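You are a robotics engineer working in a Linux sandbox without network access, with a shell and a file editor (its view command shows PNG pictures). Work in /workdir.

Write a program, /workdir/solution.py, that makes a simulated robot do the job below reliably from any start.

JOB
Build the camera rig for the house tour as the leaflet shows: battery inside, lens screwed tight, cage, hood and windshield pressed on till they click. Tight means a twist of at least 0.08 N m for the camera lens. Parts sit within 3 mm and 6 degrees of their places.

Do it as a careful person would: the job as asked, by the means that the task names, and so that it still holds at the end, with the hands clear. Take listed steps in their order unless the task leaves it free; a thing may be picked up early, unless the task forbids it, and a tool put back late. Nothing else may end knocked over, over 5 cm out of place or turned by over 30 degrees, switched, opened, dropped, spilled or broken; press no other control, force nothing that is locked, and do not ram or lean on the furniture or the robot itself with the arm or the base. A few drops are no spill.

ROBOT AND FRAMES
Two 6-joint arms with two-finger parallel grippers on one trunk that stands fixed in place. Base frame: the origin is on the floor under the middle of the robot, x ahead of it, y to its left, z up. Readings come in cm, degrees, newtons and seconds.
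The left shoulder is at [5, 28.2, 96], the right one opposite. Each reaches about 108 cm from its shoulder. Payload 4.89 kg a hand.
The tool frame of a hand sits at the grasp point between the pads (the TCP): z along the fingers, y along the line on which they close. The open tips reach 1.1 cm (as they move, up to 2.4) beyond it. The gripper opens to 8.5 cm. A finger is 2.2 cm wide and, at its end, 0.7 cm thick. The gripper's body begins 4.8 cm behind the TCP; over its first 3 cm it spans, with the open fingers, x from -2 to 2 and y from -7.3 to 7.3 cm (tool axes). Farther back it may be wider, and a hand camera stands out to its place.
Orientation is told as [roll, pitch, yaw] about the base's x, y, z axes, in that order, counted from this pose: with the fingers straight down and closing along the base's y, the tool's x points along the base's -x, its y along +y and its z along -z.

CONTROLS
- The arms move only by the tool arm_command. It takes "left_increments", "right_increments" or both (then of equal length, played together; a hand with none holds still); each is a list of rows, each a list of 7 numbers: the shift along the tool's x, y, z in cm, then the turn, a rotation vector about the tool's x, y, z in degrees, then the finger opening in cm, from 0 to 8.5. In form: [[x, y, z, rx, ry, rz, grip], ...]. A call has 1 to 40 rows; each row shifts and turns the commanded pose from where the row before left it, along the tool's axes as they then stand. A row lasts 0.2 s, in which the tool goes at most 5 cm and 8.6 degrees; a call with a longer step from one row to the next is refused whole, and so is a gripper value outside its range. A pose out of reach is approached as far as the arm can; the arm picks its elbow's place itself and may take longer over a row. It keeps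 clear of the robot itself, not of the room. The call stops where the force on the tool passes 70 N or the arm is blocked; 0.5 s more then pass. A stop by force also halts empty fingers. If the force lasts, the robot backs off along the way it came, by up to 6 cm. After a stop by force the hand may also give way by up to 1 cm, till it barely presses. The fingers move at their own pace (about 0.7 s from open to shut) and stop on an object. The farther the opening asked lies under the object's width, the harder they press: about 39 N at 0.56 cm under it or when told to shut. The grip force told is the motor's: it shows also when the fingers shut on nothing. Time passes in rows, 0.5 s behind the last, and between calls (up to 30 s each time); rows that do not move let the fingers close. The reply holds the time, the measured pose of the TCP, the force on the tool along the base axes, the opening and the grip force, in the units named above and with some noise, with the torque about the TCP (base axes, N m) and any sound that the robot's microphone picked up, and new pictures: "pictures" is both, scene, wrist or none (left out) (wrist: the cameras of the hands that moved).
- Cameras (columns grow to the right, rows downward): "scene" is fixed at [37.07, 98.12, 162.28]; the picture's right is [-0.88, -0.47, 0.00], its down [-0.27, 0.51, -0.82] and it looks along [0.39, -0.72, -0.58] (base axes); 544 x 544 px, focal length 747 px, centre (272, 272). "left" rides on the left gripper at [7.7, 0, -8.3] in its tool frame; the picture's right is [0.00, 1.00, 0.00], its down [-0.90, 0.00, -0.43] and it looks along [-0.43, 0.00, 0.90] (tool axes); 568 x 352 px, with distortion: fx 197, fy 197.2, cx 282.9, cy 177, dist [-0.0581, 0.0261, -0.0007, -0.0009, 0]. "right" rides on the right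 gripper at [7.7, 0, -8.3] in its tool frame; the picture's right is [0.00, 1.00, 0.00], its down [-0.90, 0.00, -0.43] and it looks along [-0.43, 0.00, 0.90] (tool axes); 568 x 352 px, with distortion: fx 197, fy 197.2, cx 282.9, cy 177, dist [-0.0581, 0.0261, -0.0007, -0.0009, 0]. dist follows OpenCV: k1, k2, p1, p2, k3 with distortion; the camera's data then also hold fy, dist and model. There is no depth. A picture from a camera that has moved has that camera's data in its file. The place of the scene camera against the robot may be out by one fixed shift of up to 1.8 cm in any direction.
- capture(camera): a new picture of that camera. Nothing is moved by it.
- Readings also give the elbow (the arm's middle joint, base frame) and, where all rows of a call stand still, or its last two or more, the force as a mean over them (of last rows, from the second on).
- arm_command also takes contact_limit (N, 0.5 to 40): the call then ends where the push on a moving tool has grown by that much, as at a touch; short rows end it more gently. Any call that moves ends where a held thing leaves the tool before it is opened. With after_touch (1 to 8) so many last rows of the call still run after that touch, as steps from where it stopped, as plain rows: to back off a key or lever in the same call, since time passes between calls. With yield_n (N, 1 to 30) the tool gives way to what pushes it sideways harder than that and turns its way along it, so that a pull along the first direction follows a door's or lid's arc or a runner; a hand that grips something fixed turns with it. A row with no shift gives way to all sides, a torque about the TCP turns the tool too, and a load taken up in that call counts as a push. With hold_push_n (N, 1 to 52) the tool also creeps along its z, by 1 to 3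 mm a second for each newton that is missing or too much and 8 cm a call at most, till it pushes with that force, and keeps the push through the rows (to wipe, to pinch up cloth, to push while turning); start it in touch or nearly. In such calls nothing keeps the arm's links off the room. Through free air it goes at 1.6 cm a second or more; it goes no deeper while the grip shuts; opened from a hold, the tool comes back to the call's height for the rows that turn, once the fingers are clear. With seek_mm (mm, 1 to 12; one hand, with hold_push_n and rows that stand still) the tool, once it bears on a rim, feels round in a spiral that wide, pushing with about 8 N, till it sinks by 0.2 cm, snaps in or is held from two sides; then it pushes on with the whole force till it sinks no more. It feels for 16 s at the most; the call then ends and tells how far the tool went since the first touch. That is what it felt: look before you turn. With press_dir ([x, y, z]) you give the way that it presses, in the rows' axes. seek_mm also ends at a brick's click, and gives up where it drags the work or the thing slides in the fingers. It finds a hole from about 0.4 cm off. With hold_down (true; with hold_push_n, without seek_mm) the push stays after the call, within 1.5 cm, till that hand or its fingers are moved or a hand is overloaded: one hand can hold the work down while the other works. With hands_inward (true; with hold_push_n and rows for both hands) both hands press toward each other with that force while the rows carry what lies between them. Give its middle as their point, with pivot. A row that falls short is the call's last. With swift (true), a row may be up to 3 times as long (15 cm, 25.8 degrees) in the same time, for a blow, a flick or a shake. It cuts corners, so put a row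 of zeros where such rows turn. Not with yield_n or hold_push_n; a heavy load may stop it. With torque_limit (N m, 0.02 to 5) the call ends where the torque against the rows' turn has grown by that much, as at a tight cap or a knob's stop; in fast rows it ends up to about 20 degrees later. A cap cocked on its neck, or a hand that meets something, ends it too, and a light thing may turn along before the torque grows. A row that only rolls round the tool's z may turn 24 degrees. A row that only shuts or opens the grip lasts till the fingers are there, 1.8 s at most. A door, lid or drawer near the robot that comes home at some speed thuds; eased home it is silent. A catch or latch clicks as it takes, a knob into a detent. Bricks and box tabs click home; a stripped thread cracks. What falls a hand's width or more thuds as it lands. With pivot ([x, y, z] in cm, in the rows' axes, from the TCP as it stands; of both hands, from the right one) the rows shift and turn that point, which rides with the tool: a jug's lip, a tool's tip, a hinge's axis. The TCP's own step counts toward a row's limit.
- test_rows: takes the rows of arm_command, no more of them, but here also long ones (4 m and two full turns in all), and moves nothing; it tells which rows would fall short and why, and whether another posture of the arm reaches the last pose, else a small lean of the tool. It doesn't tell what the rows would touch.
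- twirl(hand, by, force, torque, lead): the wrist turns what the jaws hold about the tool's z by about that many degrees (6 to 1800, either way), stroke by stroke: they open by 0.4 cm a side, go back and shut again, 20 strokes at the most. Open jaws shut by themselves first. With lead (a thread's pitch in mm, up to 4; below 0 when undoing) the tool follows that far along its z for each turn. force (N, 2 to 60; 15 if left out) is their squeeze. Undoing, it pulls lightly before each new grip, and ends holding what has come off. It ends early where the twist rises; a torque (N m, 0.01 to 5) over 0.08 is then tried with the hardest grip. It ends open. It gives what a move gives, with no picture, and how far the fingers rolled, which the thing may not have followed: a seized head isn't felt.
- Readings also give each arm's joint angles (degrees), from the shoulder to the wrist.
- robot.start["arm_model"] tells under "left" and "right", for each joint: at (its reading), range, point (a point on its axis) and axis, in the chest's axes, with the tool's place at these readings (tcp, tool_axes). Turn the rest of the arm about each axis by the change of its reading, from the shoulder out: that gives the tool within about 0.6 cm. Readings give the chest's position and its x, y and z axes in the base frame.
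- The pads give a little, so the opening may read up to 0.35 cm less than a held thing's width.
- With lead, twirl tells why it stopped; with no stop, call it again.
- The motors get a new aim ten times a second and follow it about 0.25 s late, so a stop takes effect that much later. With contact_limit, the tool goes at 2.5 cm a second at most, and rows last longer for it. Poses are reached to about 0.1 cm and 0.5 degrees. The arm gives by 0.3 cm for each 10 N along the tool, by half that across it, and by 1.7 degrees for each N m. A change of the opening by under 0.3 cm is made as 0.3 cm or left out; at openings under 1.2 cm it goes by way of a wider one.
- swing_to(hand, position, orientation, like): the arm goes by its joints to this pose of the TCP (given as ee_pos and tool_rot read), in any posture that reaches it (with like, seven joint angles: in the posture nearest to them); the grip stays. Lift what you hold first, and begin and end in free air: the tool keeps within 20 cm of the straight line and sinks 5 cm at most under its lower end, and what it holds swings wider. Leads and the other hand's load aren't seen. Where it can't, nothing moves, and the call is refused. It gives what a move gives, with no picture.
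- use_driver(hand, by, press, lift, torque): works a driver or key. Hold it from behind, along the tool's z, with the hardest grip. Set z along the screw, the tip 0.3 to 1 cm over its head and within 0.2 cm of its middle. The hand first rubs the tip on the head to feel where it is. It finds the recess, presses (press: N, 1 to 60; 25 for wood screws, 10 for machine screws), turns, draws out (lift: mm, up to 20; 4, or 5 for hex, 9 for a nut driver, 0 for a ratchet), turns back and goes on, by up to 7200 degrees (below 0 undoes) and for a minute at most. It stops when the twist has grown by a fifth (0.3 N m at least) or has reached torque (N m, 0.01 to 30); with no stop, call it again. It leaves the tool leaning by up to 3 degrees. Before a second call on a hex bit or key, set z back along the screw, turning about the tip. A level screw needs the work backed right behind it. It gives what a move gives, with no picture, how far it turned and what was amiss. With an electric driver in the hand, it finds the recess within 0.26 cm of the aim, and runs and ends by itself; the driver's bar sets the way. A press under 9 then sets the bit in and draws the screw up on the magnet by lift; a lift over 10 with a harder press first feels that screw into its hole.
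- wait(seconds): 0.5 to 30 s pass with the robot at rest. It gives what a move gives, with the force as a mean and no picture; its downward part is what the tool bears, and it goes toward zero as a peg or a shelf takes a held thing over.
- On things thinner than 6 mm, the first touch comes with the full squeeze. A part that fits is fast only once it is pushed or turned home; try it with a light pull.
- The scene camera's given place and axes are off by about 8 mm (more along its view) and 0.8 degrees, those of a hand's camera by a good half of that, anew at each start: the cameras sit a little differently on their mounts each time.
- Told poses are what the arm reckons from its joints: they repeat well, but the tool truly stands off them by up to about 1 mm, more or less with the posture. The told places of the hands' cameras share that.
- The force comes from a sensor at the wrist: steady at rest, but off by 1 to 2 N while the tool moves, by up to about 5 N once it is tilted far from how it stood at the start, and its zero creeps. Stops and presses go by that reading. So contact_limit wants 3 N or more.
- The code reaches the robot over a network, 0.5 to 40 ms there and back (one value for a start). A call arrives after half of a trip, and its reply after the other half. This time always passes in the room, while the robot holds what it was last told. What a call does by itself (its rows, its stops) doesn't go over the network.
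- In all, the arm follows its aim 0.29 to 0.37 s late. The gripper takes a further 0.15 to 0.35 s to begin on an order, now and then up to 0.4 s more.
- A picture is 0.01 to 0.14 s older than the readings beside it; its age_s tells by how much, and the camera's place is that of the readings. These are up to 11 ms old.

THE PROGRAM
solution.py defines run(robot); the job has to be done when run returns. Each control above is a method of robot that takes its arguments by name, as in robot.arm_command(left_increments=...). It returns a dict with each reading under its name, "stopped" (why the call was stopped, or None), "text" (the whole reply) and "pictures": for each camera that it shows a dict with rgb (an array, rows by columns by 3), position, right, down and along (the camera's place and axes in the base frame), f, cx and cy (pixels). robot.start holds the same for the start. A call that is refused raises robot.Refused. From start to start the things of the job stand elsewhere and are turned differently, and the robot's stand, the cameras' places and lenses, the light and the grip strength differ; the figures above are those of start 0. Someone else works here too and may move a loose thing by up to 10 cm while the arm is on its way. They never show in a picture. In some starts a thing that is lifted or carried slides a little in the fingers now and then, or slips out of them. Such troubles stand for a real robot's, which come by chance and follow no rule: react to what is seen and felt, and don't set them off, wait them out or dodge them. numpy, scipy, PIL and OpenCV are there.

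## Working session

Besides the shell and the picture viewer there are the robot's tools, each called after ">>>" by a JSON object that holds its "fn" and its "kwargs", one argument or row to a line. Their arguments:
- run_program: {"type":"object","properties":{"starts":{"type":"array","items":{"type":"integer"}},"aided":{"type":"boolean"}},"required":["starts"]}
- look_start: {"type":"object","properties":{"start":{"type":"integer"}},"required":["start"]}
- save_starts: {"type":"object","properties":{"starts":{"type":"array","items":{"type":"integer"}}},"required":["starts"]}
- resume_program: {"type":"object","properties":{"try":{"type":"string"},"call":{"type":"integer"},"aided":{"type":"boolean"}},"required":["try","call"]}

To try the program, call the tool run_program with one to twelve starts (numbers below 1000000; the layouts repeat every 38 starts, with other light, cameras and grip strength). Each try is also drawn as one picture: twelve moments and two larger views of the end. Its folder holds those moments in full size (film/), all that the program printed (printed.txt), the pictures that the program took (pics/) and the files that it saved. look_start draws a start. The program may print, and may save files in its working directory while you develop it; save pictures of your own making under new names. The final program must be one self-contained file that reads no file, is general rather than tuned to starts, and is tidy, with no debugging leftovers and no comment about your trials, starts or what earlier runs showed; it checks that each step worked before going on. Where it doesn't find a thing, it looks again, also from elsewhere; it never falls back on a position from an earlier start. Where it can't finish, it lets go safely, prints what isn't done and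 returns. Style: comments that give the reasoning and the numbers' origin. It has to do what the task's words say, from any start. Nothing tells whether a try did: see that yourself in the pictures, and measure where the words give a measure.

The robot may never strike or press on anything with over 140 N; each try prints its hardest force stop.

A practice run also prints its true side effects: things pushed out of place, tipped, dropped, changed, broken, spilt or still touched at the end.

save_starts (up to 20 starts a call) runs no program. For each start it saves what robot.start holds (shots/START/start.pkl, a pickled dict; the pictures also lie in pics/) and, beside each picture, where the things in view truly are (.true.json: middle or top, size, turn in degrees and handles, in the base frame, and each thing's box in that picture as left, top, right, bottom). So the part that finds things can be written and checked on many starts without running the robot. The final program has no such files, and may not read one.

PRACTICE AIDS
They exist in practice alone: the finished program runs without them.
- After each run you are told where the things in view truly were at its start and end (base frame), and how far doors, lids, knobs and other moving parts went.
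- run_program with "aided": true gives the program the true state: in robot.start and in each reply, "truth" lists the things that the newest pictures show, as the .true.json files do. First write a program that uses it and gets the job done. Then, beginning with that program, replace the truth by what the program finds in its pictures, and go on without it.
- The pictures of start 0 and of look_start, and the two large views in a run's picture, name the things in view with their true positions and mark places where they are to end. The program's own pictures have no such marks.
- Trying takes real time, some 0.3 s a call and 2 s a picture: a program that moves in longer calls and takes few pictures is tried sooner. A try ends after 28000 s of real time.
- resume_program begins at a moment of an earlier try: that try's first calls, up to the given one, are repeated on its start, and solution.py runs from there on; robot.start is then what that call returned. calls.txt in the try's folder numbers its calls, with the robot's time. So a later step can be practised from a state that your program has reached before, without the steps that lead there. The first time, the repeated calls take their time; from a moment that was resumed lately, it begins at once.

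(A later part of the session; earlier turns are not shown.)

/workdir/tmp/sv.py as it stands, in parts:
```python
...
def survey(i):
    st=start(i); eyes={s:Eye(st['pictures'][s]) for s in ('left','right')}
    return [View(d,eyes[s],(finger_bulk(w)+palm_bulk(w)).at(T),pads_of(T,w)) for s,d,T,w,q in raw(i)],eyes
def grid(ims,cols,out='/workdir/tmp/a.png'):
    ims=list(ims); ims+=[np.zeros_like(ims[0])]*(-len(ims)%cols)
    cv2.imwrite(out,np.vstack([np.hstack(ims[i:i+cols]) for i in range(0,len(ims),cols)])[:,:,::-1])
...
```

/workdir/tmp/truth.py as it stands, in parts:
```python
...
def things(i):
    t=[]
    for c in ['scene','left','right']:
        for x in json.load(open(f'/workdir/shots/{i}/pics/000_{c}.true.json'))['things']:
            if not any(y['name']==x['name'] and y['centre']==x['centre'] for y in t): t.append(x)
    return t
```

```bash
cd /workdir && cat src/c_parts.py src/d_kin.py
```

```text
# ----------------------------------------------------------------------------------------------
# The things of the job. Sizes are measured from close pictures and with the gripper's jaws.
# ----------------------------------------------------------------------------------------------

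TABLE_TOP, BOARD_TOP = 74.0, 74.8
(BLACK, GREY, PALE, METAL, RED, BLUE, GLASS, GREEN, ORANGE, YELLOW, PANEL, PAPER, BOARD, TABLE,
 WOOD, ROOM) = range(16)        # paints; WOOD is table or board, ROOM anything at all


def tripod_solids():
    """The origin is on the table under the column; the single leg points back, along +y."""
    solids = walls((3.56, 2.96), (2.5, 1.9), (5.2, 10.0), BLACK)
    solids += [box(3.56, 2.96, (4.0, 5.2), BLACK),
               Turned([(0, 2.4), (2.4, 2.4), (2.4, 4.0), (0, 4.0)], BLACK)]
    leg = [(r, y, z) for r, width, heights in ((1.5, 2.24, (2.2, 3.83)), (9.23, 1.42, (0.4, 1.08)))
           for y in span(width) for z in heights]
    return solids + [Block(apply(turn(Z, a), leg), GREY) for a in (90, 210, 330)]


def cage_solids():
    """The origin is under the skirt; the round socket is at -x, the square shoe at +x."""
    return (walls((4.58, 3.98), (3.66, 3.06), (0, 2.85), RED)
            + walls((3.66, 3.06), (2.8, 2.2), (1.15, 2.85), RED)
            + walls((6.48, 3.98), (5.73, 3.33), (3.4, 4.57), RED)
            + walls((2.38, 2.38), (1.48, 1.48), (3.4, 4.97), METAL, 6.9)
            + [box(16.4, 3.98, (2.85, 3.4), RED),
               Turned([(1.3, 3.4), (1.3, 5.18), (0.86, 5.18), (0.86, 3.4)], BLACK, (-6.7, 0))])


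def camera_solids():
    """The origin is on the back; the lens mount faces +z, the red button +y."""
    button = [(1.7 + 0.52 * np.cos(a), y, 1.58 + 0.52 * np.sin(a))
              for a in np.radians(np.arange(22.5, 360, 45)) for y in (2.7, 2.8)]
    return [box(5.6, 5.54, (0, 3.19), PALE), box(4.37, (-1.31, 2.36), (-0.02, 0), BLACK),
            Turned([(1.64, 3.19), (1.64, 3.2), (0, 3.2)], BLACK, (0, 0.57)),
            Turned([(1.19, 3.2), (1.19, 3.62), (0, 3.62)], METAL, (0, 0.57)),
            Turned([(0.82, 3.62), (0.82, 3.72), (0, 3.72)], GREEN, (0, 0.57)), Block(button, RED)]


def light_solids():
    """The origin is under the foot; the panel and the rails for the filter face -y."""
    solids = [box(1.38, 1.38, (0, 2.16), BLACK), box(5.38, (-1.0, 1.16), (2.16, 6.44), BLACK),
              box(4.75, (-1.7, -1.0), (2.16, 2.55), BLACK),
              box(4.75, (-1.7, -1.41), (2.55, 2.89), BLACK),
              box(4.0, (-1.02, -1.0), (2.86, 6.26), PANEL)]
    for side in (1, -1):
        solids += [box((side * 2.375, side * 2.69), (-1.7, -1.0), (2.16, 6.44), BLACK),
                   box((side * 2.04, side * 2.375), (-1.7, -1.41), (2.89, 6.44), BLACK)]
    return solids


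def ring(outer, inner, top, centre):
    return Turned([(outer, 0.8), (outer, top), (inner, top), (inner, 0.8)], BOARD, centre)


SOLIDS = {
    "tripod": tripod_solids(),
    "battery": [box(2.4, 1.8, (0, 6.2), BLUE)],
    "cage": cage_solids(),
    "camera": camera_solids(),
    "lens": [Turned([(0, 0.65), (1.22, 0.65), (1.22, 0), (1.61, 0), (1.66, 0.8), (1.66, 2.28),
                     (1.33, 2.28), (1.33, 3.0), (1.1, 3.0)], BLACK),
             Turned([(1.1, 3.0), (0, 3.05)], GLASS)],
    "hood": [Turned([(1.45, 0), (1.81, 0), (1.81, 0.72), (2.04, 0.72), (2.04, 2.0), (1.68, 2.0),
                     (1.68, 0.8), (1.45, 0.8), (1.45, 0)], GREY)],
    "light": light_solids(),
    "filter": [Block([(side * x, y, z) for side in (1, -1) for y in span(0.28)
                      for x, z in ((2.3, 0), (2.3, 4.82), (1.91, 5.32))], ORANGE)],
    "microphone": [Turned([(0, 0), (0.77, 0), (0.77, 3.82)], BLACK),
                   Turned([(0, 3.82), (1.1, 3.82), (1.1, 4.25), (0.8, 4.25), (0.8, 7.85),
                           (0.6, 8.15), (0, 8.15)], METAL)],
    "windshield": [Turned([(0, 3.9), (0.85, 3.9), (0.85, 0), (1.4, 0), (1.69, 0.42), (1.69, 4.14),
                           (1.55, 4.79), (1.18, 5.39), (0, 5.7)], YELLOW)],
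    "left board": [box(24, 25, (0, 0.8), BOARD)],
    "right board": [box(24, 25, (0, 0.8), BOARD)],
    "leaflet": [Block([(x, y, z) for x in span(42.0) for y, z in ((-9.6, 0), (9.6, 0), (9.6, 26.5))],
                      PAPER)],
}

# One finger's end, seen from its tip's middle on the gripping face: rubber, plate and backing.
PAD = [Block([(side * x, y, z) for side in (1, -1) for y in layer
              for x, z in ((1.095, -3.76), (1.095, -0.48), (0.95, -0.14), (0.61, 0))], paint)
       for layer, paint in (((0, 0.15), BLACK), ((0.15, 0.67), GREY))]
PAD += [box(2.6, (0.2, 1.6), (-6, -3.77), BLACK),
        Block([(x, y, z) for x in span(1.38) for y, z in (
            (0.67, -3.76), (1.35, -3.76), (1.35, -1.16), (1.15, -0.66), (0.67, -0.66))], BLACK)]

# ----------------------------------------------------------------------------------------------
# Kinematics
# ----------------------------------------------------------------------------------------------

JOINTS = [0, 1, 3, 4, 5, 6]     # of the seven readings the third belongs to no joint


def rotated(v, axis, degrees):
    a = np.radians(degrees)[..., None]
    along = axis * (axis * v).sum(-1, keepdims=True)
    return along + (v - along) * np.cos(a) + np.cross(axis, v) * np.sin(a)


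class Kinematics:
    """One arm as robot.start describes it: a vertical axis, three parallel ones and a wrist."""

    def __init__(self, start, side):
        model, chest = start["arm_model"][side], np.array(start["chest position"])
        self.at = np.array(model["at"])[JOINTS]
        self.low, self.high = np.array(model["range"])[JOINTS].T
        self.axes = unit(np.array(model["axis"])[JOINTS])
        self.points = np.array(model["point"])[JOINTS] + chest
        x, _, z = np.array(model["tool_axes"])
        self.tool = frame(np.array(model["tcp"]) + chest, z, x)
        self.hand_length = (self.tool[:3, 3] - self.points[4]) @ z
        self.wrist = self.tool[:3, 3] - self.hand_length * z

    def links(self, q):
        """How each of the six links has moved from its described place: (n, 6, 4, 4)."""
        q = np.atleast_2d(q)
        T, moved = np.eye(4), []
        for i in range(6):
            step = np.tile(np.eye(4), (len(q), 1, 1))
            step[:, :3, :3] = Rotation.from_rotvec(
                (q[:, i:i + 1] - self.at[i]) * self.axes[i], degrees=True).as_matrix()
            step[:, :3, 3] = self.points[i] - step[:, :3, :3] @ self.points[i]
            T = T @ step
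            moved.append(T)
        return np.stack(moved, 1)

    def forward(self, q):
        return self.links(q)[:, 5] @ self.tool

    def inverse(self, T):
        """Joint angles (n, 6) for a stack of poses, NaN where out of reach.

        Elbow and wrist stay bent the way they are at the start, so that any two solutions
        are joined by a path that meets no singular posture."""
        T = np.reshape(T, (-1, 4, 4))
        (up, n0, _, _, a5, _), (base, shoulder, elbow, pitch, _, _) = self.axes, self.points
        x, z = T[:, :3, 0], T[:, :3, 2]
        wrist = T[:, :3, 3] - self.hand_length * z
        ahead = unit(np.cross(n0, up)) * np.sign(np.cross(n0, up) @ (self.wrist - base))
        aside = (self.wrist - base) @ n0
        with np.errstate(invalid="ignore"):
            out = np.sqrt((np.cross(wrist - base, up) ** 2).sum(1) - aside ** 2)
            q1 = angle_about(up, out[:, None] * ahead + aside * n0, wrist - base)
            # With the first joint turned back, the next three make a chain in one plane.
            x, z, wrist = (rotated(v, up, -q1) for v in (x, z, wrist - base))
            axis5 = unit(np.cross(n0, z)) * np.sign(np.cross(n0, self.tool[:3, 2]) @ a5)
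            target = base + wrist - axis5 * ((self.wrist - pitch) @ a5) - shoulder
            upper, fore, target = (v - n0 * (v @ n0)[..., None]
                                   for v in (elbow - shoulder, pitch - elbow, target))
            bent = angle_about(n0, upper, fore)
            cosine = ((target ** 2).sum(1) - upper @ upper - fore @ fore) / (
                2 * np.linalg.norm(upper) * np.linalg.norm(fore))
            q3 = np.sign(bent) * np.degrees(np.arccos(cosine)) - bent
        q2 = angle_about(n0, upper + rotated(fore, n0, q3), target)
        total = angle_about(n0, a5, axis5)
        x, z = (rotated(v, n0, -total) for v in (x, z))
        q5 = angle_about(a5, self.tool[:3, 2], z)
        q6 = angle_about(self.axes[5], self.tool[:3, 0], rotated(x, a5, -q5))
        signs = [1, 1, np.sign(self.axes[2] @ n0), np.sign(self.axes[3] @ n0), 1, 1]
        q = self.at + np.stack([q1, q2, q3, total - q2 - q3, q5, q6], 1) * signs
        middle = (self.low + self.high) / 2
        q = middle + wrap(q - middle)
        q[~((q >= self.low) & (q <= self.high)).all(1)] = np.nan
        return q
```

```bash
cd /workdir && cat src/e_clear.py src/f_view.py src/g_fit.py
```

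```text
# ----------------------------------------------------------------------------------------------
# Clearances
# ----------------------------------------------------------------------------------------------

class Bulk:
    """Boxes with rounded corners that enclose something; poses may be stacked, (..., n, 4, 4)."""

    def __init__(self, poses, halves, radii):
        self.poses, self.halves, self.radii = poses, halves, radii

    def __add__(self, other):
        lead = np.broadcast_shapes(self.poses.shape[:-3], other.poses.shape[:-3])
        poses = [np.broadcast_to(b.poses, lead + b.poses.shape[-3:]) for b in (self, other)]
        return Bulk(np.concatenate(poses, -3), np.vstack([self.halves, other.halves]),
                    np.r_[self.radii, other.radii])

    def at(self, T):
        return Bulk(T[..., None, :, :] @ self.poses, self.halves, self.radii)

    def grown(self, margin):
        return Bulk(self.poses, self.halves, self.radii + margin)

    def clearance(self, others, enough=3.0):
        """For each stacked pose the gap to the others: never too large, below 0 on overlap."""
        mine = self.poses.reshape(-1, len(self.radii), 4, 4)
        least = np.full(len(mine), float(enough))
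        axes, places = others.poses[:, :3, :3], others.poses[:, :3, 3]
        centres = (mine[..., :3, 3] @ np.hstack(axes)).reshape(*mine.shape[:2], -1, 3)
        centres -= np.einsum("kij,ki->kj", axes, places)
        outside = np.linalg.norm(np.maximum(np.abs(centres) - others.halves, 0), axis=-1)
        reach = np.linalg.norm(self.halves, axis=1) + self.radii
        m, i, k = np.nonzero(outside - reach[:, None] - others.radii < enough)
        # Each near pair in the other box's frame. The gap along any line is a lower bound; it is
        # exact along a face's normal, across two edges, or between the nearest points.
        R, t = np.swapaxes(axes[k], 1, 2) @ mine[m, i, :3, :3], centres[m, i, k]
        a, b, point = self.halves[i], others.halves[k], t
        for _ in range(3):
            on_other = np.clip(point, -b, b)
            local = np.clip(np.einsum("pij,pi->pj", R, on_other - t), -a, a)
            point = t + np.einsum("pij,pj->pi", R, local)
        own = np.swapaxes(R, 1, 2)
        lines = unit(np.concatenate([np.broadcast_to(np.eye(3), R.shape), own,
                                     (point - np.clip(point, -b, b))[:, None]]
                                    + [np.cross(own, e) for e in np.eye(3)], 1))
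        gaps = (np.abs(lines @ t[..., None]) - np.abs(lines) @ b[..., None]
                - np.abs(lines @ R) @ a[..., None])[..., 0]
        gaps[np.linalg.norm(lines, axis=-1) < 0.5] = -np.inf
        np.minimum.at(least, m, gaps.max(1, initial=-np.inf) - self.radii[i] - others.radii[k])
        return least

    def cast(self, eye, rays):
        """For unit rays from the eye: the distance to the first box that does not hold the eye."""
        depth = np.full(len(rays), np.inf)
        for T, half, radius in zip(self.poses.reshape(-1, 4, 4), self.halves, self.radii):
            toward, half = T[:3, 3] - eye, half + radius
            near = np.flatnonzero(toward @ toward - (rays @ toward) ** 2 < half @ half)
            slope = rays[near] @ T[:3, :3] + 1e-12
            middle, reach = toward @ T[:3, :3] / slope, half / np.abs(slope)
            first = (middle - reach).max(1)
            hit = (first < (middle + reach).min(1)) & (first > 0)
            depth[near[hit]] = np.minimum(depth[near[hit]], first[hit])
        return depth


NOTHING = Bulk(np.zeros((0, 4, 4)), np.zeros((0, 3)), np.zeros(0))


def crate(x, y, z, radius=0.0):
    """A box along the axes; each extent is a (from, to) pair, or a size about zero."""
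    ends = np.array([span(x), span(y), span(z)], float)
    return Bulk(pose(ends.mean(1))[None], np.abs(ends @ [-0.5, 0.5])[None], np.array([radius]))


def bar(a, b, radius, width=0.0):
    """A rod from a to b, widened across itself toward x."""
    a, b = np.array(a, float), np.array(b, float)
    across = X if abs(unit(b - a)[0]) < 0.99 else Y
    return crate(width, 0, (0, np.linalg.norm(b - a)), radius).at(frame(a, b - a, across))


def fingertip(width):
    """How far the fingers reach past the TCP: each swings on a link of 5.7 cm."""
    return -3.285 + np.sqrt(32.66 - (width / 2 - 0.58) ** 2)


def finger_links(width):
    """The pivots (0, y, z) of one finger's linkage: inner root, inner end, outer end, knuckle."""
    tip, swing = fingertip(width), np.radians(46) * (1 - width / 8.5) - 0.12
    return np.array([(0, 1.32, -7.75), (0, width / 2 + 0.75, tip - 4.45),
                     (0, width / 2 + 2.55, tip - 5.1),
                     (0, 3.06 + 3.17 * np.cos(swing), -8.35 + 3.17 * np.sin(swing))])


def finger_bulk(width):
    face, tip = width / 2, fingertip(width)
    one = (crate(2.2, (face, face + 0.7), (tip - 3.8, tip))
           + crate(1.5, (face + 0.7, face + 1.35), (tip - 3.8, tip - 0.6)))
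    return one + one.at(turn(Z, 180))


def palm_bulk(width):
    """The hand but for its two finger ends: linkage, body, camera and plug."""
    root, inner, outer, knuckle = finger_links(width)
    one = bar(root, inner, 0.7, 2.6) + bar(inner, outer, 0.7, 1.4) + bar(outer, knuckle, 0.8, 1.2)
    return (one + one.at(turn(Z, 180)) + crate(4.0, 7.6, (-9.0, -5.3))
            + crate(2.0, 3.0, (-13.0, -11.0), 2.8) + crate((6.5, 10.3), 4.0, (-12.4, -8.5))
            + crate((3.0, 8.0), 3.0, (-14.5, -11.0)) + crate((-5.7, -3.0), 3.4, (-13.0, -8.9)))


def arm_bulk(kin, q):
    """The arm from the shoulder to the flange, at each of the joint angles q."""
    _, shoulder, elbow, pitch, roll, _ = kin.points
    tool, out = kin.tool[:3, 2], unit(kin.wrist - roll)
    upper_end = elbow + kin.axes[1] * (kin.axes[1] @ (shoulder - elbow))
    rods = [(1, shoulder, upper_end, 6.0), (2, elbow, upper_end, 6.5), (2, elbow, pitch, 4.5),
            (3, pitch + 2 * unit(pitch - roll), roll, 4.2), (4, roll - 2 * out, kin.wrist, 4.2),
            (4, kin.wrist - 2 * tool, kin.wrist + 8 * tool, 4.2)]
    links = kin.links(q)
    return sum((bar(a, b, radius).at(links[:, i]) for i, a, b, radius in rods), NOTHING)


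# ----------------------------------------------------------------------------------------------
# Pictures
# ----------------------------------------------------------------------------------------------

# Where a hand's camera is meant to sit in the tool frame (x: picture's right, z: its view).
CAMERA_MOUNT = frame((7.7, 0, -8.3), (-0.4304, 0, 0.9026), Y)


class Eye:
    """A hand's camera: its lens, how it sits off its told place, and its colour cast."""

    def __init__(self, picture):
        self.size = np.array(np.shape(picture["rgb"])[1::-1])
        self.focal = np.array([picture["f"], picture.get("fy", picture["f"])])
        self.centre = np.array([picture["cx"], picture["cy"]])
        self.dist = np.array(picture.get("dist", np.zeros(5)), float)
        self.error = np.eye(4)
        self.gain = np.ones(3, np.float32)
        # One ray for each square of 2 x 2 pixels, in the camera's own frame.
        grid = np.stack(np.meshgrid(*(np.arange(0.5, n, 2) for n in self.size)), -1)
        flat = cv2.undistortPointsIter(((grid - self.centre) / self.focal).reshape(-1, 1, 2),
                                       np.eye(3), self.dist, None, None, (3, 20, 1e-7))[:, 0]
        self.rays, self.grid_shape = unit(np.c_[flat, np.ones(len(flat))]), grid.shape[:2]

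    def pixels(self, points):
        """Where points in the camera's own frame are seen (OpenCV's lens model)."""
        depth = np.maximum(points[..., 2], 0.5)
        x, y = (np.clip(points[..., i] / depth, -2, 2) for i in (0, 1))
        k1, k2, p1, p2, k3 = self.dist.tolist()
        r2 = x * x + y * y
        near = np.minimum(r2, 3.2)      # the model holds only out to the picture's corners
        scale = 1 + near * (k1 + near * (k2 + near * k3))
        return self.centre + self.focal * np.stack(
            [x * scale + 2 * p1 * x * y + p2 * (r2 + 2 * x * x),
             y * scale + 2 * p2 * x * y + p1 * (r2 + 2 * y * y)], -1)

    def inside(self, pixels, margin=0):
        return ((pixels >= margin) & (pixels <= self.size - 1 - margin)).all(-1)


class View:
    """One picture, with the robot as it stood in it."""

    def __init__(self, picture, eye, robot_bulk, pads):
        self.rgb = np.asarray(picture["rgb"], np.uint8)
        self.told = frame(np.array(picture["position"]), picture["along"], picture["right"])
        self.eye, self.robot_bulk, self.pads = eye, robot_bulk, pads
        self.arm_error = np.eye(4)
        self.drawn = {}

    @property
    def pose(self):
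        return self.told @ self.arm_error @ self.eye.error

    def project(self, points):
        return self.eye.pixels(apply(inv(self.pose), points))


# ----------------------------------------------------------------------------------------------
# Fine fitting: things and cameras are moved till the models' edges lie on those in the pictures
# ----------------------------------------------------------------------------------------------

PAD_SHAPE = Shape(PAD)


class Freedom:
    """A way in which some things may be off together: sigma holds how far, in cm along and in
    degrees about the axes of the pivot."""

    def __init__(self, things, pivot, sigma):
        self.things, self.pivot, self.sigma = things, pivot.copy(), np.array(sigma, float)
        self.moved = np.zeros(6)

    def move(self, step):
        self.moved += step
        D = self.pivot @ small_move(step) @ inv(self.pivot)
        self.pivot = D @ self.pivot
        for thing in self.things:
            thing.pose = D @ thing.pose


def small_move(step):
    return pose(step[:3], turn(step[3:])[:3, :3])


def loose(thing, cm=1.0, degrees=10.0):
    return Freedom([thing], thing.pose @ pose(thing.shape.middle), [cm] * 3 + [degrees] * 3)


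def standing(things, cm=1.0, degrees=10.0):
    """Flat on the table: free to slide and turn, but hardly to lift or lean."""
    return Freedom(things, things[0].pose, [cm, cm, 0.01, 0.05, 0.05, degrees])


def hidden(eye, points, bulk, things):
    """Which of the points the robot's bulk or one of the things hides from the eye."""
    distance, rays = np.linalg.norm(points - eye, axis=1), unit(points - eye)
    depth = bulk.cast(eye, rays)
    for thing in things:
        back = inv(thing.pose)
        depth = np.minimum(depth, thing.shape.cast(apply(back, eye), rays @ back[:3, :3].T)[0])
    return depth < distance - 0.1


class Edges:
    """The edge points of one shape that one view should show."""

    def __init__(self, view, shape, T, bulk, others):
        eye, self.view = view.pose[:3, 3], view
        distance = np.linalg.norm(apply(T, shape.middle) - eye)
        step = 1 + int(distance / 25) + int(shape.radius / 12)      # about 3 pixels apart
        _, points, across, paints = shape.outline(apply(inv(T), eye), step)
        seen = view.eye.inside(view.project(apply(T, points)), 5)
        points, across = points[seen], across[seen]
        # An edge needs two free pixels on either side.
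        aside = across * 2 * distance / view.eye.focal[0]
        seen = ~hidden(eye, apply(T, np.vstack([points - aside, points + aside])), bulk,
                       others).reshape(2, -1).any(0)
        self.points, self.across = points[seen], across[seen]

    def measure(self, T, sigma):
        """For each point: how many pixels across the edge the picture has it, how clearly, and
        how the point's pixel would follow a shift in the base frame."""
        points, view = apply(T, self.points), self.view
        pixels = view.project(points)
        slope = np.stack([view.project(points + 1e-3 * e) - pixels for e in (X, Y, Z)], -1) / 1e-3
        along = unit((slope @ np.cross(self.across @ T[:3, :3].T,
                                       points - view.pose[:3, 3])[..., None])[..., 0])
        normal = along[:, ::-1] * [1, -1]
        offsets = np.arange(-3 * sigma - 1.5, 3 * sigma + 1.51, 0.5)
        line = (pixels[:, None] + offsets[:, None] * normal[:, None]).astype(np.float32)
        image = view.rgb.astype(np.float32) / 255
        profile = np.mean([cv2.remap(image, line + np.float32(k * along[:, None]), None,
                                     cv2.INTER_CUBIC, borderMode=cv2.BORDER_REPLICATE)
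                           for k in (-1, 0, 1)], 0)
        change = 2 * np.linalg.norm(ndimage.gaussian_filter1d(profile, 1.2, 1, order=1), axis=2)
        contrast = change / (ndimage.gaussian_filter1d(profile.mean(2), 4, 1) + 0.1)
        # Of the steepest places take the nearest one that is clear; grain stays under 0.015.
        peak = (change[:, 1:-1] > change[:, :-2]) & (change[:, 1:-1] >= change[:, 2:])
        merit = peak * np.minimum(contrast[:, 1:-1], 0.12) * np.exp(
            -0.5 * (offsets[1:-1] / sigma) ** 2)
        k, each = merit.argmax(1) + 1, np.arange(len(points))
        before, top, after = (change[each, k + i] for i in (-1, 0, 1))
        between = np.clip(0.5 * (before - after) / np.minimum(before - 2 * top + after, -1e-9), -1, 1)
        clear = np.clip((contrast[each, k] - 0.015) / 0.08, 0, 1) * (merit.max(1) > 0)
        return points, offsets[k] + 0.5 * between, clear, (normal[..., None] * slope).sum(1)


def lever(pivot, points, slope):
    """How the pixels follow a small move along and about the axes of the pivot."""
    slope = slope @ pivot[:3, :3]
    return np.c_[slope, np.radians(np.cross(apply(inv(pivot), points), slope))]


def fit(views, freedoms, scene, sigmas=(2, 1.5, 1, 0.8, 0.8), arm_error=0.05, calibrate=False):
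    """Gauss-Newton on the edges, which are looked for within ever fewer pixels (sigmas).

    Each picture's own place may be off by arm_error cm. With calibrate, the cameras' seats on
    their mounts are found too, for which the finger pads in each picture serve as marks.
    Returns for each thing the share of its edges that the pictures show where they should be."""
    things = list(dict.fromkeys(thing for f in freedoms for thing in f.things))
    eyes = list(dict.fromkeys(view.eye for view in views)) if calibrate else []
    unknowns = freedoms + views + eyes
    column = {unknown: 6 * i + np.arange(6) for i, unknown in enumerate(unknowns)}
    spread = np.concatenate([f.sigma for f in freedoms]
                            + [[arm_error] * 3 + [2 * arm_error] * 3] * len(views)
                            + [[0.5] * 3 + [1.0] * 3] * len(eyes))
    for view in views:
        view.arm_error = np.eye(4)
    for turn_number, sigma in enumerate(sigmas):
        if turn_number % 3 == 0:
            seen = [(thing, None, Edges(view, thing.shape, thing.pose, view.robot_bulk,
                                        [t for t in scene if t is not thing]))
                    for view in views for thing in things]
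            seen += [(None, T, Edges(view, PAD_SHAPE, T, NOTHING, []))
                     for view in views if calibrate for T in view.pads]
        so_far = np.concatenate([f.moved for f in freedoms] + [
            np.r_[E[:3, 3], turn_vector(E)]
            for E in [view.arm_error for view in views] + [eye.error for eye in eyes]])
        H, b = np.diag(spread ** -2.0), -so_far / spread ** 2
        found = {thing: [] for thing in things}
        for thing, T, edges in seen:
            if len(edges.points) < 4:
                continue
            view = edges.view
            points, off, clear, slope = edges.measure(thing.pose if thing else T, sigma)
            levers = {f: lever(f.pivot, points, slope) for f in freedoms if thing in f.things}
            if thing:
                levers[view] = -lever(view.pose, points, slope)
                found[thing].append(np.minimum(2 * clear, 1) * (np.abs(off) < 1))
            if calibrate:
                levers[view.eye] = -lever(view.pose, points, slope)
            J, at = np.hstack(list(levers.values())), np.concatenate([column[u] for u in levers])
            weight = clear / (1 + (off / (0.6 * sigma)) ** 2) * (1.0 if thing else 0.15)
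            H[np.ix_(at, at)] += J.T @ (J * weight[:, None])
            b[at] += J.T @ (weight * off)
        step = np.linalg.solve(H, b)
        for f in freedoms:
            f.move(step[column[f]])
        for view in views:
            view.arm_error = view.arm_error @ small_move(step[column[view]])
        for eye in eyes:
            eye.error = eye.error @ small_move(step[column[eye]])
    return {thing: np.concatenate(shares + [np.zeros(5)]).mean() for thing, shares in found.items()}
```

```bash
cd /workdir && cat tmp/dev.py tmp/sv.py tmp/t5.py tmp/hand0.py tmp/survey_prog.py tmp/truth.py tmp/cam.py; cat tmp/exp.py; ls runs; ls runs/010_start0 runs/010_start0/pics 2>/dev/null | head -60
```

```text
import sys,glob,pickle,json,time
for _f in sorted(glob.glob('/workdir/src/[a-z]_*.py')):
    exec(compile(open(_f).read(),_f,'exec'))
np.set_printoptions(precision=2,suppress=True,linewidth=170)
def start(i): return pickle.load(open(f'/workdir/shots/{i}/start.pkl','rb'))
from dev import *
import cam as camio, os
from truth import things
TN={'tripod':'tripod grip','battery':'battery pack','cage':'camera cage','camera':'video camera','lens':'camera lens','hood':'lens hood','light':'video light','filter':'light filter','microphone':'microphone','windshield':'foam windshield'}
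def raw(i):
    run=f'/workdir/runs/010_start{i}'
    log=json.load(open(run+'/log.json')); fs=sorted(glob.glob(run+'/pics/*.png'))[3:]
    return [(l[0],camio.load(f),np.array(l[1]),l[2],np.array(l[3])) for f,l in zip(fs,log)]
def pads_of(T,w): return [T@turn(Z,a)@shift(0,w/2,fingertip(w)) for a in (0,180)]
def survey(i):
    st=start(i); eyes={s:Eye(st['pictures'][s]) for s in ('left','right')}
    return [View(d,eyes[s],(finger_bulk(w)+palm_bulk(w)).at(T),pads_of(T,w)) for s,d,T,w,q in raw(i)],eyes
def grid(ims,cols,out='/workdir/tmp/a.png'):
    ims=list(ims); ims+=[np.zeros_like(ims[0])]*(-len(ims)%cols)
    cv2.imwrite(out,np.vstack([np.hstack(ims[i:i+cols]) for i in range(0,len(ims),cols)])[:,:,::-1])
def overlay(v,sh,T,n=300,half=None,draw=True):
    C=inv(v.pose)@T; c=apply(C,sh.middle); half=half or sh.radius*1.1
    F=frame(c,c,X); u,w=np.meshgrid(np.linspace(-half,half,n),np.linspace(-half,half,n))
    m=v.eye.pixels(apply(F,np.stack([u,w,0*u],-1))).astype(np.float32)
    im=(255*(cv2.remap(v.rgb,m[...,0],m[...,1],cv2.INTER_CUBIC)/255.)**.7).astype(np.uint8)
    if draw:
        idx,pts,ac,pa=sh.outline(inv(C)[:3,3]); q=apply(inv(F)@C,pts); D_=np.linalg.norm(c); q=q[:,:2]*(D_/(D_+q[:,2:]))
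        for a in (q+half)/(2*half)*(n-1): cv2.circle(im,(int(a[0]*16),int(a[1]*16)),12,(0,255,0),-1,cv2.LINE_AA,4)
    return im
class Th:
    def __init__(s,name,T): s.name=name; s.shape=SH[name]; s.pose=T
SH={n:Shape(s) for n,s in SOLIDS.items()}
def true_things(i):
    out={}
    for t in things(i):
        n={v:k for k,v in TN.items()}.get(t['name'])
        if t['name']=='parts board': n='left board' if t['centre'][1]>0 else 'right board'; out[n]=Th(n,pose((*t['centre'][:2],74))@turn(Z,t['yaw'])); continue
        if n and t['tilt']<4:
            T=pose(t['centre'])@turn(Z,t['yaw'])@pose(-SH[n].middle)
            if n=='tripod': T[2,3]=74
            out[n]=Th(n,T)
    return out
from sv import *
cal={}; ims=[]
for i in range(12):
    t=time.time(); V,eyes=survey(i); T=true_things(i); S=list(T.values())
    fr=[standing([x],.1,.5) if x.name!='filter' else loose(x,.2,3) for x in S]
    r=fit(V,fr,S,(5,4,3,2,1.5,1,1,.8,.8),calibrate=True)
    print(i,'%.1fs'%(time.time()-t),*[np.r_[e.error[:3,3],turn_vector(e.error)] for e in eyes.values()],' '.join('%s %.2f'%(k.name[:4],v) for k,v in r.items()))
    cal[i]=({s:e.error for s,e in eyes.items()},{n:x.pose for n,x in T.items()},[v.arm_error for v in V])
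pickle.dump(cal,open('cal.pkl','wb'))
from dev import *
def tool_pose(p,a): return pose(p,Rotation.from_euler('xyz',a,degrees=True).as_matrix()@FINGERS_DOWN)
class H:
    def __init__(s,robot,side,st=None):
        s.robot=robot; s.side=side; s.kin=Kinematics(st or robot.start,side); s.take(robot.start); s.grip=min(8.5,s.width)
    def take(s,r):
        h=s.side; s.r=r
        s.T=tool_pose(r[h+'_ee_pos'],r[h+'_tool_rot']); s.q=np.array(r[h+'_joint angles'])[JOINTS]
        s.width=r[h+'_width']; s.F=np.array(r[h+'_contact_force']); s.M=np.array(r[h+'_ft_torque'])
        return r
    def cmd(s,rows,**kw):
        for i in range(0,len(rows),40):
            r=s.take(s.robot.arm_command(**{s.side+'_increments':rows[i:i+40]},**kw))
            if r['stopped']: break
        s.grip=rows[-1][6]
        return r
    def path(s,Ts,grip=None,**kw):
        rows=[]; A=s.T
        for B in Ts:
            D=inv(A)@B; rows.append([*D[:3,3].tolist(),*turn_vector(D).tolist(),s.grip if grip is None else grip]); A=B
        return s.cmd(rows,**kw)
    def line(s,T,v=3.,w=8.,**kw):
        d,a=gap(s.T,T); n=max(1,int(np.ceil(d/v)),int(np.ceil(a/w)))
        return s.path([blend(s.T,T,(i+1)/n) for i in range(n)],**kw)
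    def ok(s,T): return not np.isnan(s.kin.inverse(T)).any()
    def goto(s,T,**kw):
        q=s.kin.inverse(T)[0]
        if np.isnan(q).any(): print('unreachable',s.side); return None
        Ts=s.kin.forward(np.linspace(s.q,q,30)); g=np.array([gap(a,b) for a,b in zip(Ts,Ts[1:])]).max(0)*29
        n=int(max(g[0]/4.5,g[1]/8))+1
        Ts=list(s.kin.forward(np.linspace(s.q,q,n+1)))[1:]; Ts[-1]=T
        return s.path(Ts,**kw)
    def still(s,n=1,grip=None,**kw):
        return s.cmd([[0,0,0,0,0,0,s.grip if grip is None else grip]]*n,**kw)
    def shot(s): return s.robot.capture(camera=s.side)
import sys; sys.path.insert(0,'/workdir/tmp')
from hand0 import *
def aim(cam,target,rolls=np.arange(0,360,15)):
    F=frame(cam,np.array(target,float)-cam,Y)
    return np.array([F@turn(Z,r)@turn(X,-12)@inv(CAMERA_MOUNT) for r in rolls])
SURVEY=[((58,44,102),(80,38),Y),((58,12,102),(80,20),Y),((70,20,104),(79,0),X),((80,6,102),(83,24),X),((76,28,102),(92,28),Y),((88,32,104),(83,30),X),((80,58,102),(82,38),X)]
def run(robot):
    A={h:H(robot,h) for h in ('left','right')}
    park={h:tool_pose([55,sg*50,104],[0,0,0]) for h,sg in (('left',1),('right',-1))}
    A['right'].goto(park['right'])
    log=[]
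    for h,sg in (('left',1),('right',-1)):
        a=A[h]
        for c,t,wide in SURVEY:
            Ts=aim(np.array(c)*[1,sg,1.],(t[0],t[1]*sg,75)); q=a.kin.inverse(Ts)
            cost=np.abs(q-a.q).max(1)/300-np.abs(Ts[:,:3,1]@wide)+(q[:,2]<12)
            if np.isnan(cost).all(): print('no',c); continue
            T=Ts[np.nanargmin(cost)]
            a.goto(T); a.still(1,pictures='wrist'); log.append((h,a.T.tolist(),a.width,a.q.tolist()))
        a.goto(park[h])
    json.dump(log,open('log.json','w'))
import json
def things(i):
    t=[]
    for c in ['scene','left','right']:
        for x in json.load(open(f'/workdir/shots/{i}/pics/000_{c}.true.json'))['things']:
            if not any(y['name']==x['name'] and y['centre']==x['centre'] for y in t): t.append(x)
    return t
import numpy as np, cv2, json
def load(f):
    d=json.load(open(f.replace('.png','.json'))); d['rgb']=cv2.imread(f)[:,:,::-1].copy(); return d
def project(d,P):
    R=np.array([d['right'],d['down'],d['along']]); X=(P-np.array(d['position']))@R.T
    x=X[...,0]/X[...,2]; y=X[...,1]/X[...,2]
    if 'dist' in d:
        k1,k2,p1,p2,k3=d['dist']; r2=x*x+y*y; f=1+k1*r2+k2*r2*r2
        x,y=x*f+2*p1*x*y+p2*(r2+2*x*x), y*f+p1*(r2+2*y*y)+2*p2*x*y
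    return np.stack([d['f']*x+d['cx'],d.get('fy',d['f'])*y+d['cy']],-1)
from hand0 import *
import models0 as M
def tru(robot,n,r=None):
    r=r or robot.capture(camera='scene')
    t=[x for x in r['truth'] if x['name']==M.TN[n]] if isinstance(r['truth'],list) else [x for x in r['truth']['things'] if x['name']==M.TN[n]]
    return t[0] if t else None
def tpose(n,t):
    return pose(t['centre'])@turn(Z,t['yaw'])@pose(-M.shape(n).middle)
def say(tag,a,ref=None,full=False):
    T=a.T if ref is None else inv(ref)@a.T
    txt=a.r['text']
    print(tag,T[:3,3].round(2),'F',a.F,'M',a.M,'w',a.width,'|',a.r['stopped'],'|',[l for l in txt.split('\n') if 'ound' in l or 'click' in l or 'mic' in l or 'felt' in l] if not full else txt)
def pick_sym(a,Ts):
    Ts=np.array(Ts); q=a.kin.inverse(Ts); c=np.abs(q[:,5])
    return Ts[np.nanargmin(c)]
def down(z): return pose((0,0,z),FINGERS_DOWN)
RZ=lambda d: turn(Z,d)
UP=lambda d: shift(z=d)
def extra(a):
    return [l[:160] for l in a.r['text'].split('\n') if not l.startswith(('left_','right_','chest','t:','left joints','right joints'))]
def say(tag,a,ref=None):
    T=a.T if ref is None else inv(ref)@a.T
    print(tag,T[:3,3].round(2),turn_vector(T).round(1),'F',a.F,'M',a.M,'w',a.width,extra(a))
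def settle(a,T,n=2):
    for _ in range(n): a.line(T); a.still(1)
def tr(robot,*ns):
    r=robot.capture(camera='scene')
    for n in ns:
        t=tru(robot,n,r); print('   ',n,t and (t['centre'],t['yaw'],t['tilt']))
def best(a,gs,Ts):
    c=[np.abs(a.kin.inverse(np.array([T@x for T in Ts]))[:,5]).max() for x in gs]; return gs[np.nanargmin(c)]
def one(b): return Bulk(b.poses.reshape(-1,4,4),b.halves,b.radii)
def body(a,T=None,w=None):
    w=a.width if w is None else w; T=a.T if T is None else T; T=np.reshape(T,(-1,4,4)); q=a.kin.inverse(T); bad=np.isnan(q).any(1)
    return arm_bulk(a.kin,np.nan_to_num(q))+(palm_bulk(w)+finger_bulk(w)).at(T),bad
def clear(a,Ts,obs,w=None):
    b,bad=body(a,np.array(Ts),w); return np.where(bad,-9,b.clearance(obs))
def obstacles(robot,skip=()):
    o=crate((60,140),200,(70,74))
    for t in robot.capture(camera='scene')['truth']:
        if t['name'] in [M.TN[s] for s in skip] or t['name']=='parts board' or t['name']=='leaflet': continue
        sz=t['size']
        if t['name']=='tripod grip': o=o+(crate(3.6,3,(0,10))+crate(16,(-5,9),(0,2))).at(pose(t['centre'])@RZ(t['yaw'])@shift(0,-2,-5)); continue
        if t['name']=='video camera' and t['tilt']>45: sz=[5.6,3.7,5.6]
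        o=o+crate(*sz).at(pose(t['centre'])@RZ(t['yaw']))
    return o
PARK={h:tool_pose([55,sg*50,104],[0,0,0]) for h,sg in (('left',1),('right',-1))}
def leg(a,A,B,n):
    qa,qb=a.kin.inverse(np.array([A,B]))
    if np.isnan(qa).any() or np.isnan(qb).any(): return None
    s=np.linspace(0,1,n+1)[1:,None]; Ts=a.kin.forward(qa+s*(qb-qa)); Ts[:,:3,3]=A[:3,3]+s*(B[:3,3]-A[:3,3]); Ts[-1]=B
    return Ts
def legs(a,P,step,ang):
    out=[]
    for A,B in zip(P,P[1:]):
        Ts=leg(a,A,B,20)
        if Ts is None: return None
        g=np.array([gap(x,y) for x,y in zip([A,*Ts],Ts)]).max(0)*20
        out+=list(leg(a,A,B,int(max(g[0]/step,g[1]/ang))+1))+[B]
    return np.array(out)
def travel(a,G,obs,held=None,grip=None,margin=1.5):
    def cl(Ts):
        b,bad=body(a,Ts,max(a.width,grip or 0))
        if held is not None: b=b+held.at(np.reshape(Ts,(-1,4,4)))
        return np.where(bad,-9,b.clearance(obs))
    need=min(margin,cl(np.array([a.T,G])).min()-.2); assert need>0,('ends',cl(np.array([a.T,G])))
    rng=np.random.default_rng(0)
    for k in range(200):
        h=[0,5,10,18][k] if k<4 else rng.uniform(0,20)
        P=[a.T,G] if h==0 else [a.T,UP(h)@a.T,UP(h)@G,G]
        if k>=4: P=[a.T,pose(rng.normal(0,7,3)+[0,0,6])@a.T,pose(rng.normal(0,7,3)+[0,0,6])@G,G]
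        Ts=legs(a,P,1.,3.)
        if Ts is not None and cl(Ts).min()>=need:
            r=a.path(legs(a,P,3.5,7.),grip=grip); assert not r['stopped'],r['stopped']; return
    raise Exception('no route')
def straight(a,G,obs,**kw):
    c=clear(a,[blend(a.T,G,s) for s in np.linspace(0,1,12)],obs).min(); assert c>0,c
    return a.line(G,**kw)
def plot(series,out='/workdir/tmp/a.png',w=1400,h=300):
    ims=[]; cols=[(0,0,255),(0,160,0),(255,0,0),(0,160,160),(160,0,160),(160,160,0)]
    for S in series:
        S=np.array(S,float).reshape(len(S),-1); im=np.full((h,w,3),255,np.uint8); lo,hi=S.min(),S.max()+1e-9
        for k in range(S.shape[1]):
            p=np.c_[np.linspace(60,w-10,len(S)),h-10-(S[:,k]-lo)/(hi-lo)*(h-20)].astype(np.int32); cv2.polylines(im,[p],False,cols[k%6],1,cv2.LINE_AA)
            for a in p: cv2.circle(im,tuple(a.tolist()),2,cols[k%6],-1)
        cv2.putText(im,'%.2f'%hi,(0,15),0,.5,(0,0,0));cv2.putText(im,'%.2f'%lo,(0,h-8),0,.5,(0,0,0)); ims.append(im)
    cv2.imwrite(out,np.vstack(ims))
def peck(robot,a,G,rim,limit=9,tag=''):
    pat=[(0,0)]+[(r*np.cos(t),r*np.sin(t)) for r,n in ((.17,6),(.34,12)) for t in np.arange(n)*2*np.pi/n]
    for dx,dy in pat:
        P=shift(dx,dy,rim+.4)@G; a.line(UP(P[2,3]-a.T[2,3])@a.T,v=.5); a.line(P); a.line(P)
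        a.line(UP(-rim-.4-.5)@a.T,v=.15,contact_limit=limit); e=a.T[:3,3]-G[:3,3]; print(tag,e.round(2),a.F,[x[:30] for x in extra(a)])
        if e[2]<rim-.4: return
003_start0
004_start18
004_start20
005_start18
006_start18
007_start14
007_start20
008_start36
009_start14
010_start0
010_start1
010_start10
010_start11
010_start2
010_start3
010_start4
010_start5
010_start6
010_start7
010_start8
010_start9
011_start20
012_start20
013_start20
014_start20
015_start20
016_start20
017_start20
018_start20
019_start20
020_start20
021_start20
022_start20
023_start20
024_start20
025_start20
026_start20
runs/010_start0:
calls.txt
film
film.png
log.json
pics
printed.txt
solution.py

runs/010_start0/pics:
000_left.json
000_left.png
000_right.json
000_right.png
000_scene.json
000_scene.png
003_left.json
003_left.png
006_left.json
006_left.png
008_left.json
008_left.png
011_left.json
011_left.png
014_left.json
014_left.png
016_left.json
016_left.png
019_left.json
019_left.png
023_right.json
023_right.png
025_right.json
025_right.png
028_right.json
028_right.png
030_right.json
030_right.png
033_right.json
033_right.png
035_right.json
035_right.png
038_right.json
038_right.png
```

View /workdir/start0/pics/000_scene.png

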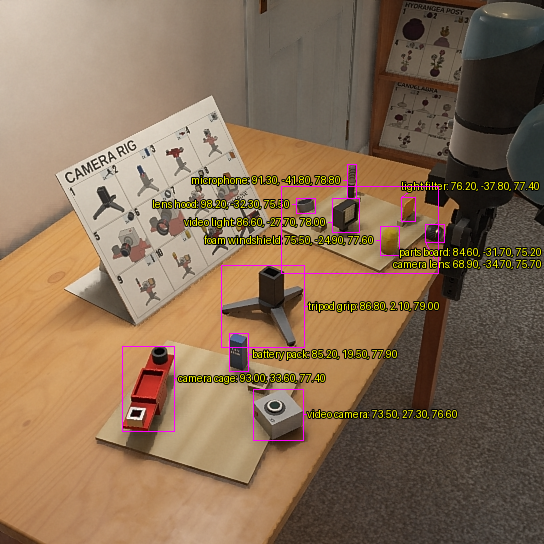

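```bash
cd /workdir/tmp && python -c "
from sv import *
V,e=survey(1)
grid([v.rgb for v in V[:6]]+[v.rgb for v in V[7:13]],3)
for t in things(1): print(t['name'],t['centre'],t['yaw'],t['tilt'],t['size'])
"
```

```text
tripod grip [84.2, -0.8, 79.0] -24.0 0 [16.6, 14.6, 10.0]
battery pack [75.6, 18.8, 77.9] 176.0 0 [2.4, 1.8, 6.2]
video camera [72.5, 38.8, 76.3] 13.0 8 [5.6, 5.6, 3.7]
video light [101.2, -29.3, 77.2] -160.0 0 [5.4, 2.9, 6.4]
light filter [77.2, -39.8, 77.4] -78.0 3 [4.6, 0.3, 5.3]
microphone [101.8, -36.5, 75.1] 100.0 90 [2.2, 2.2, 8.1]
camera cage [84.7, 21.3, 77.4] 85.0 0 [16.4, 4.0, 5.2]
camera lens [80.2, -26.3, 76.3] -14.0 0 [3.3, 3.3, 3.0]
lens hood [89.8, -40.8, 75.8] -167.0 0 [4.1, 3.9, 2.0]
foam windshield [90.8, -19.8, 77.6] -165.0 0 [3.4, 3.4, 5.7]
parts board [87.1, 28.8, 75.0] -92.0 0 [24.0, 25.0, 2.0]
```

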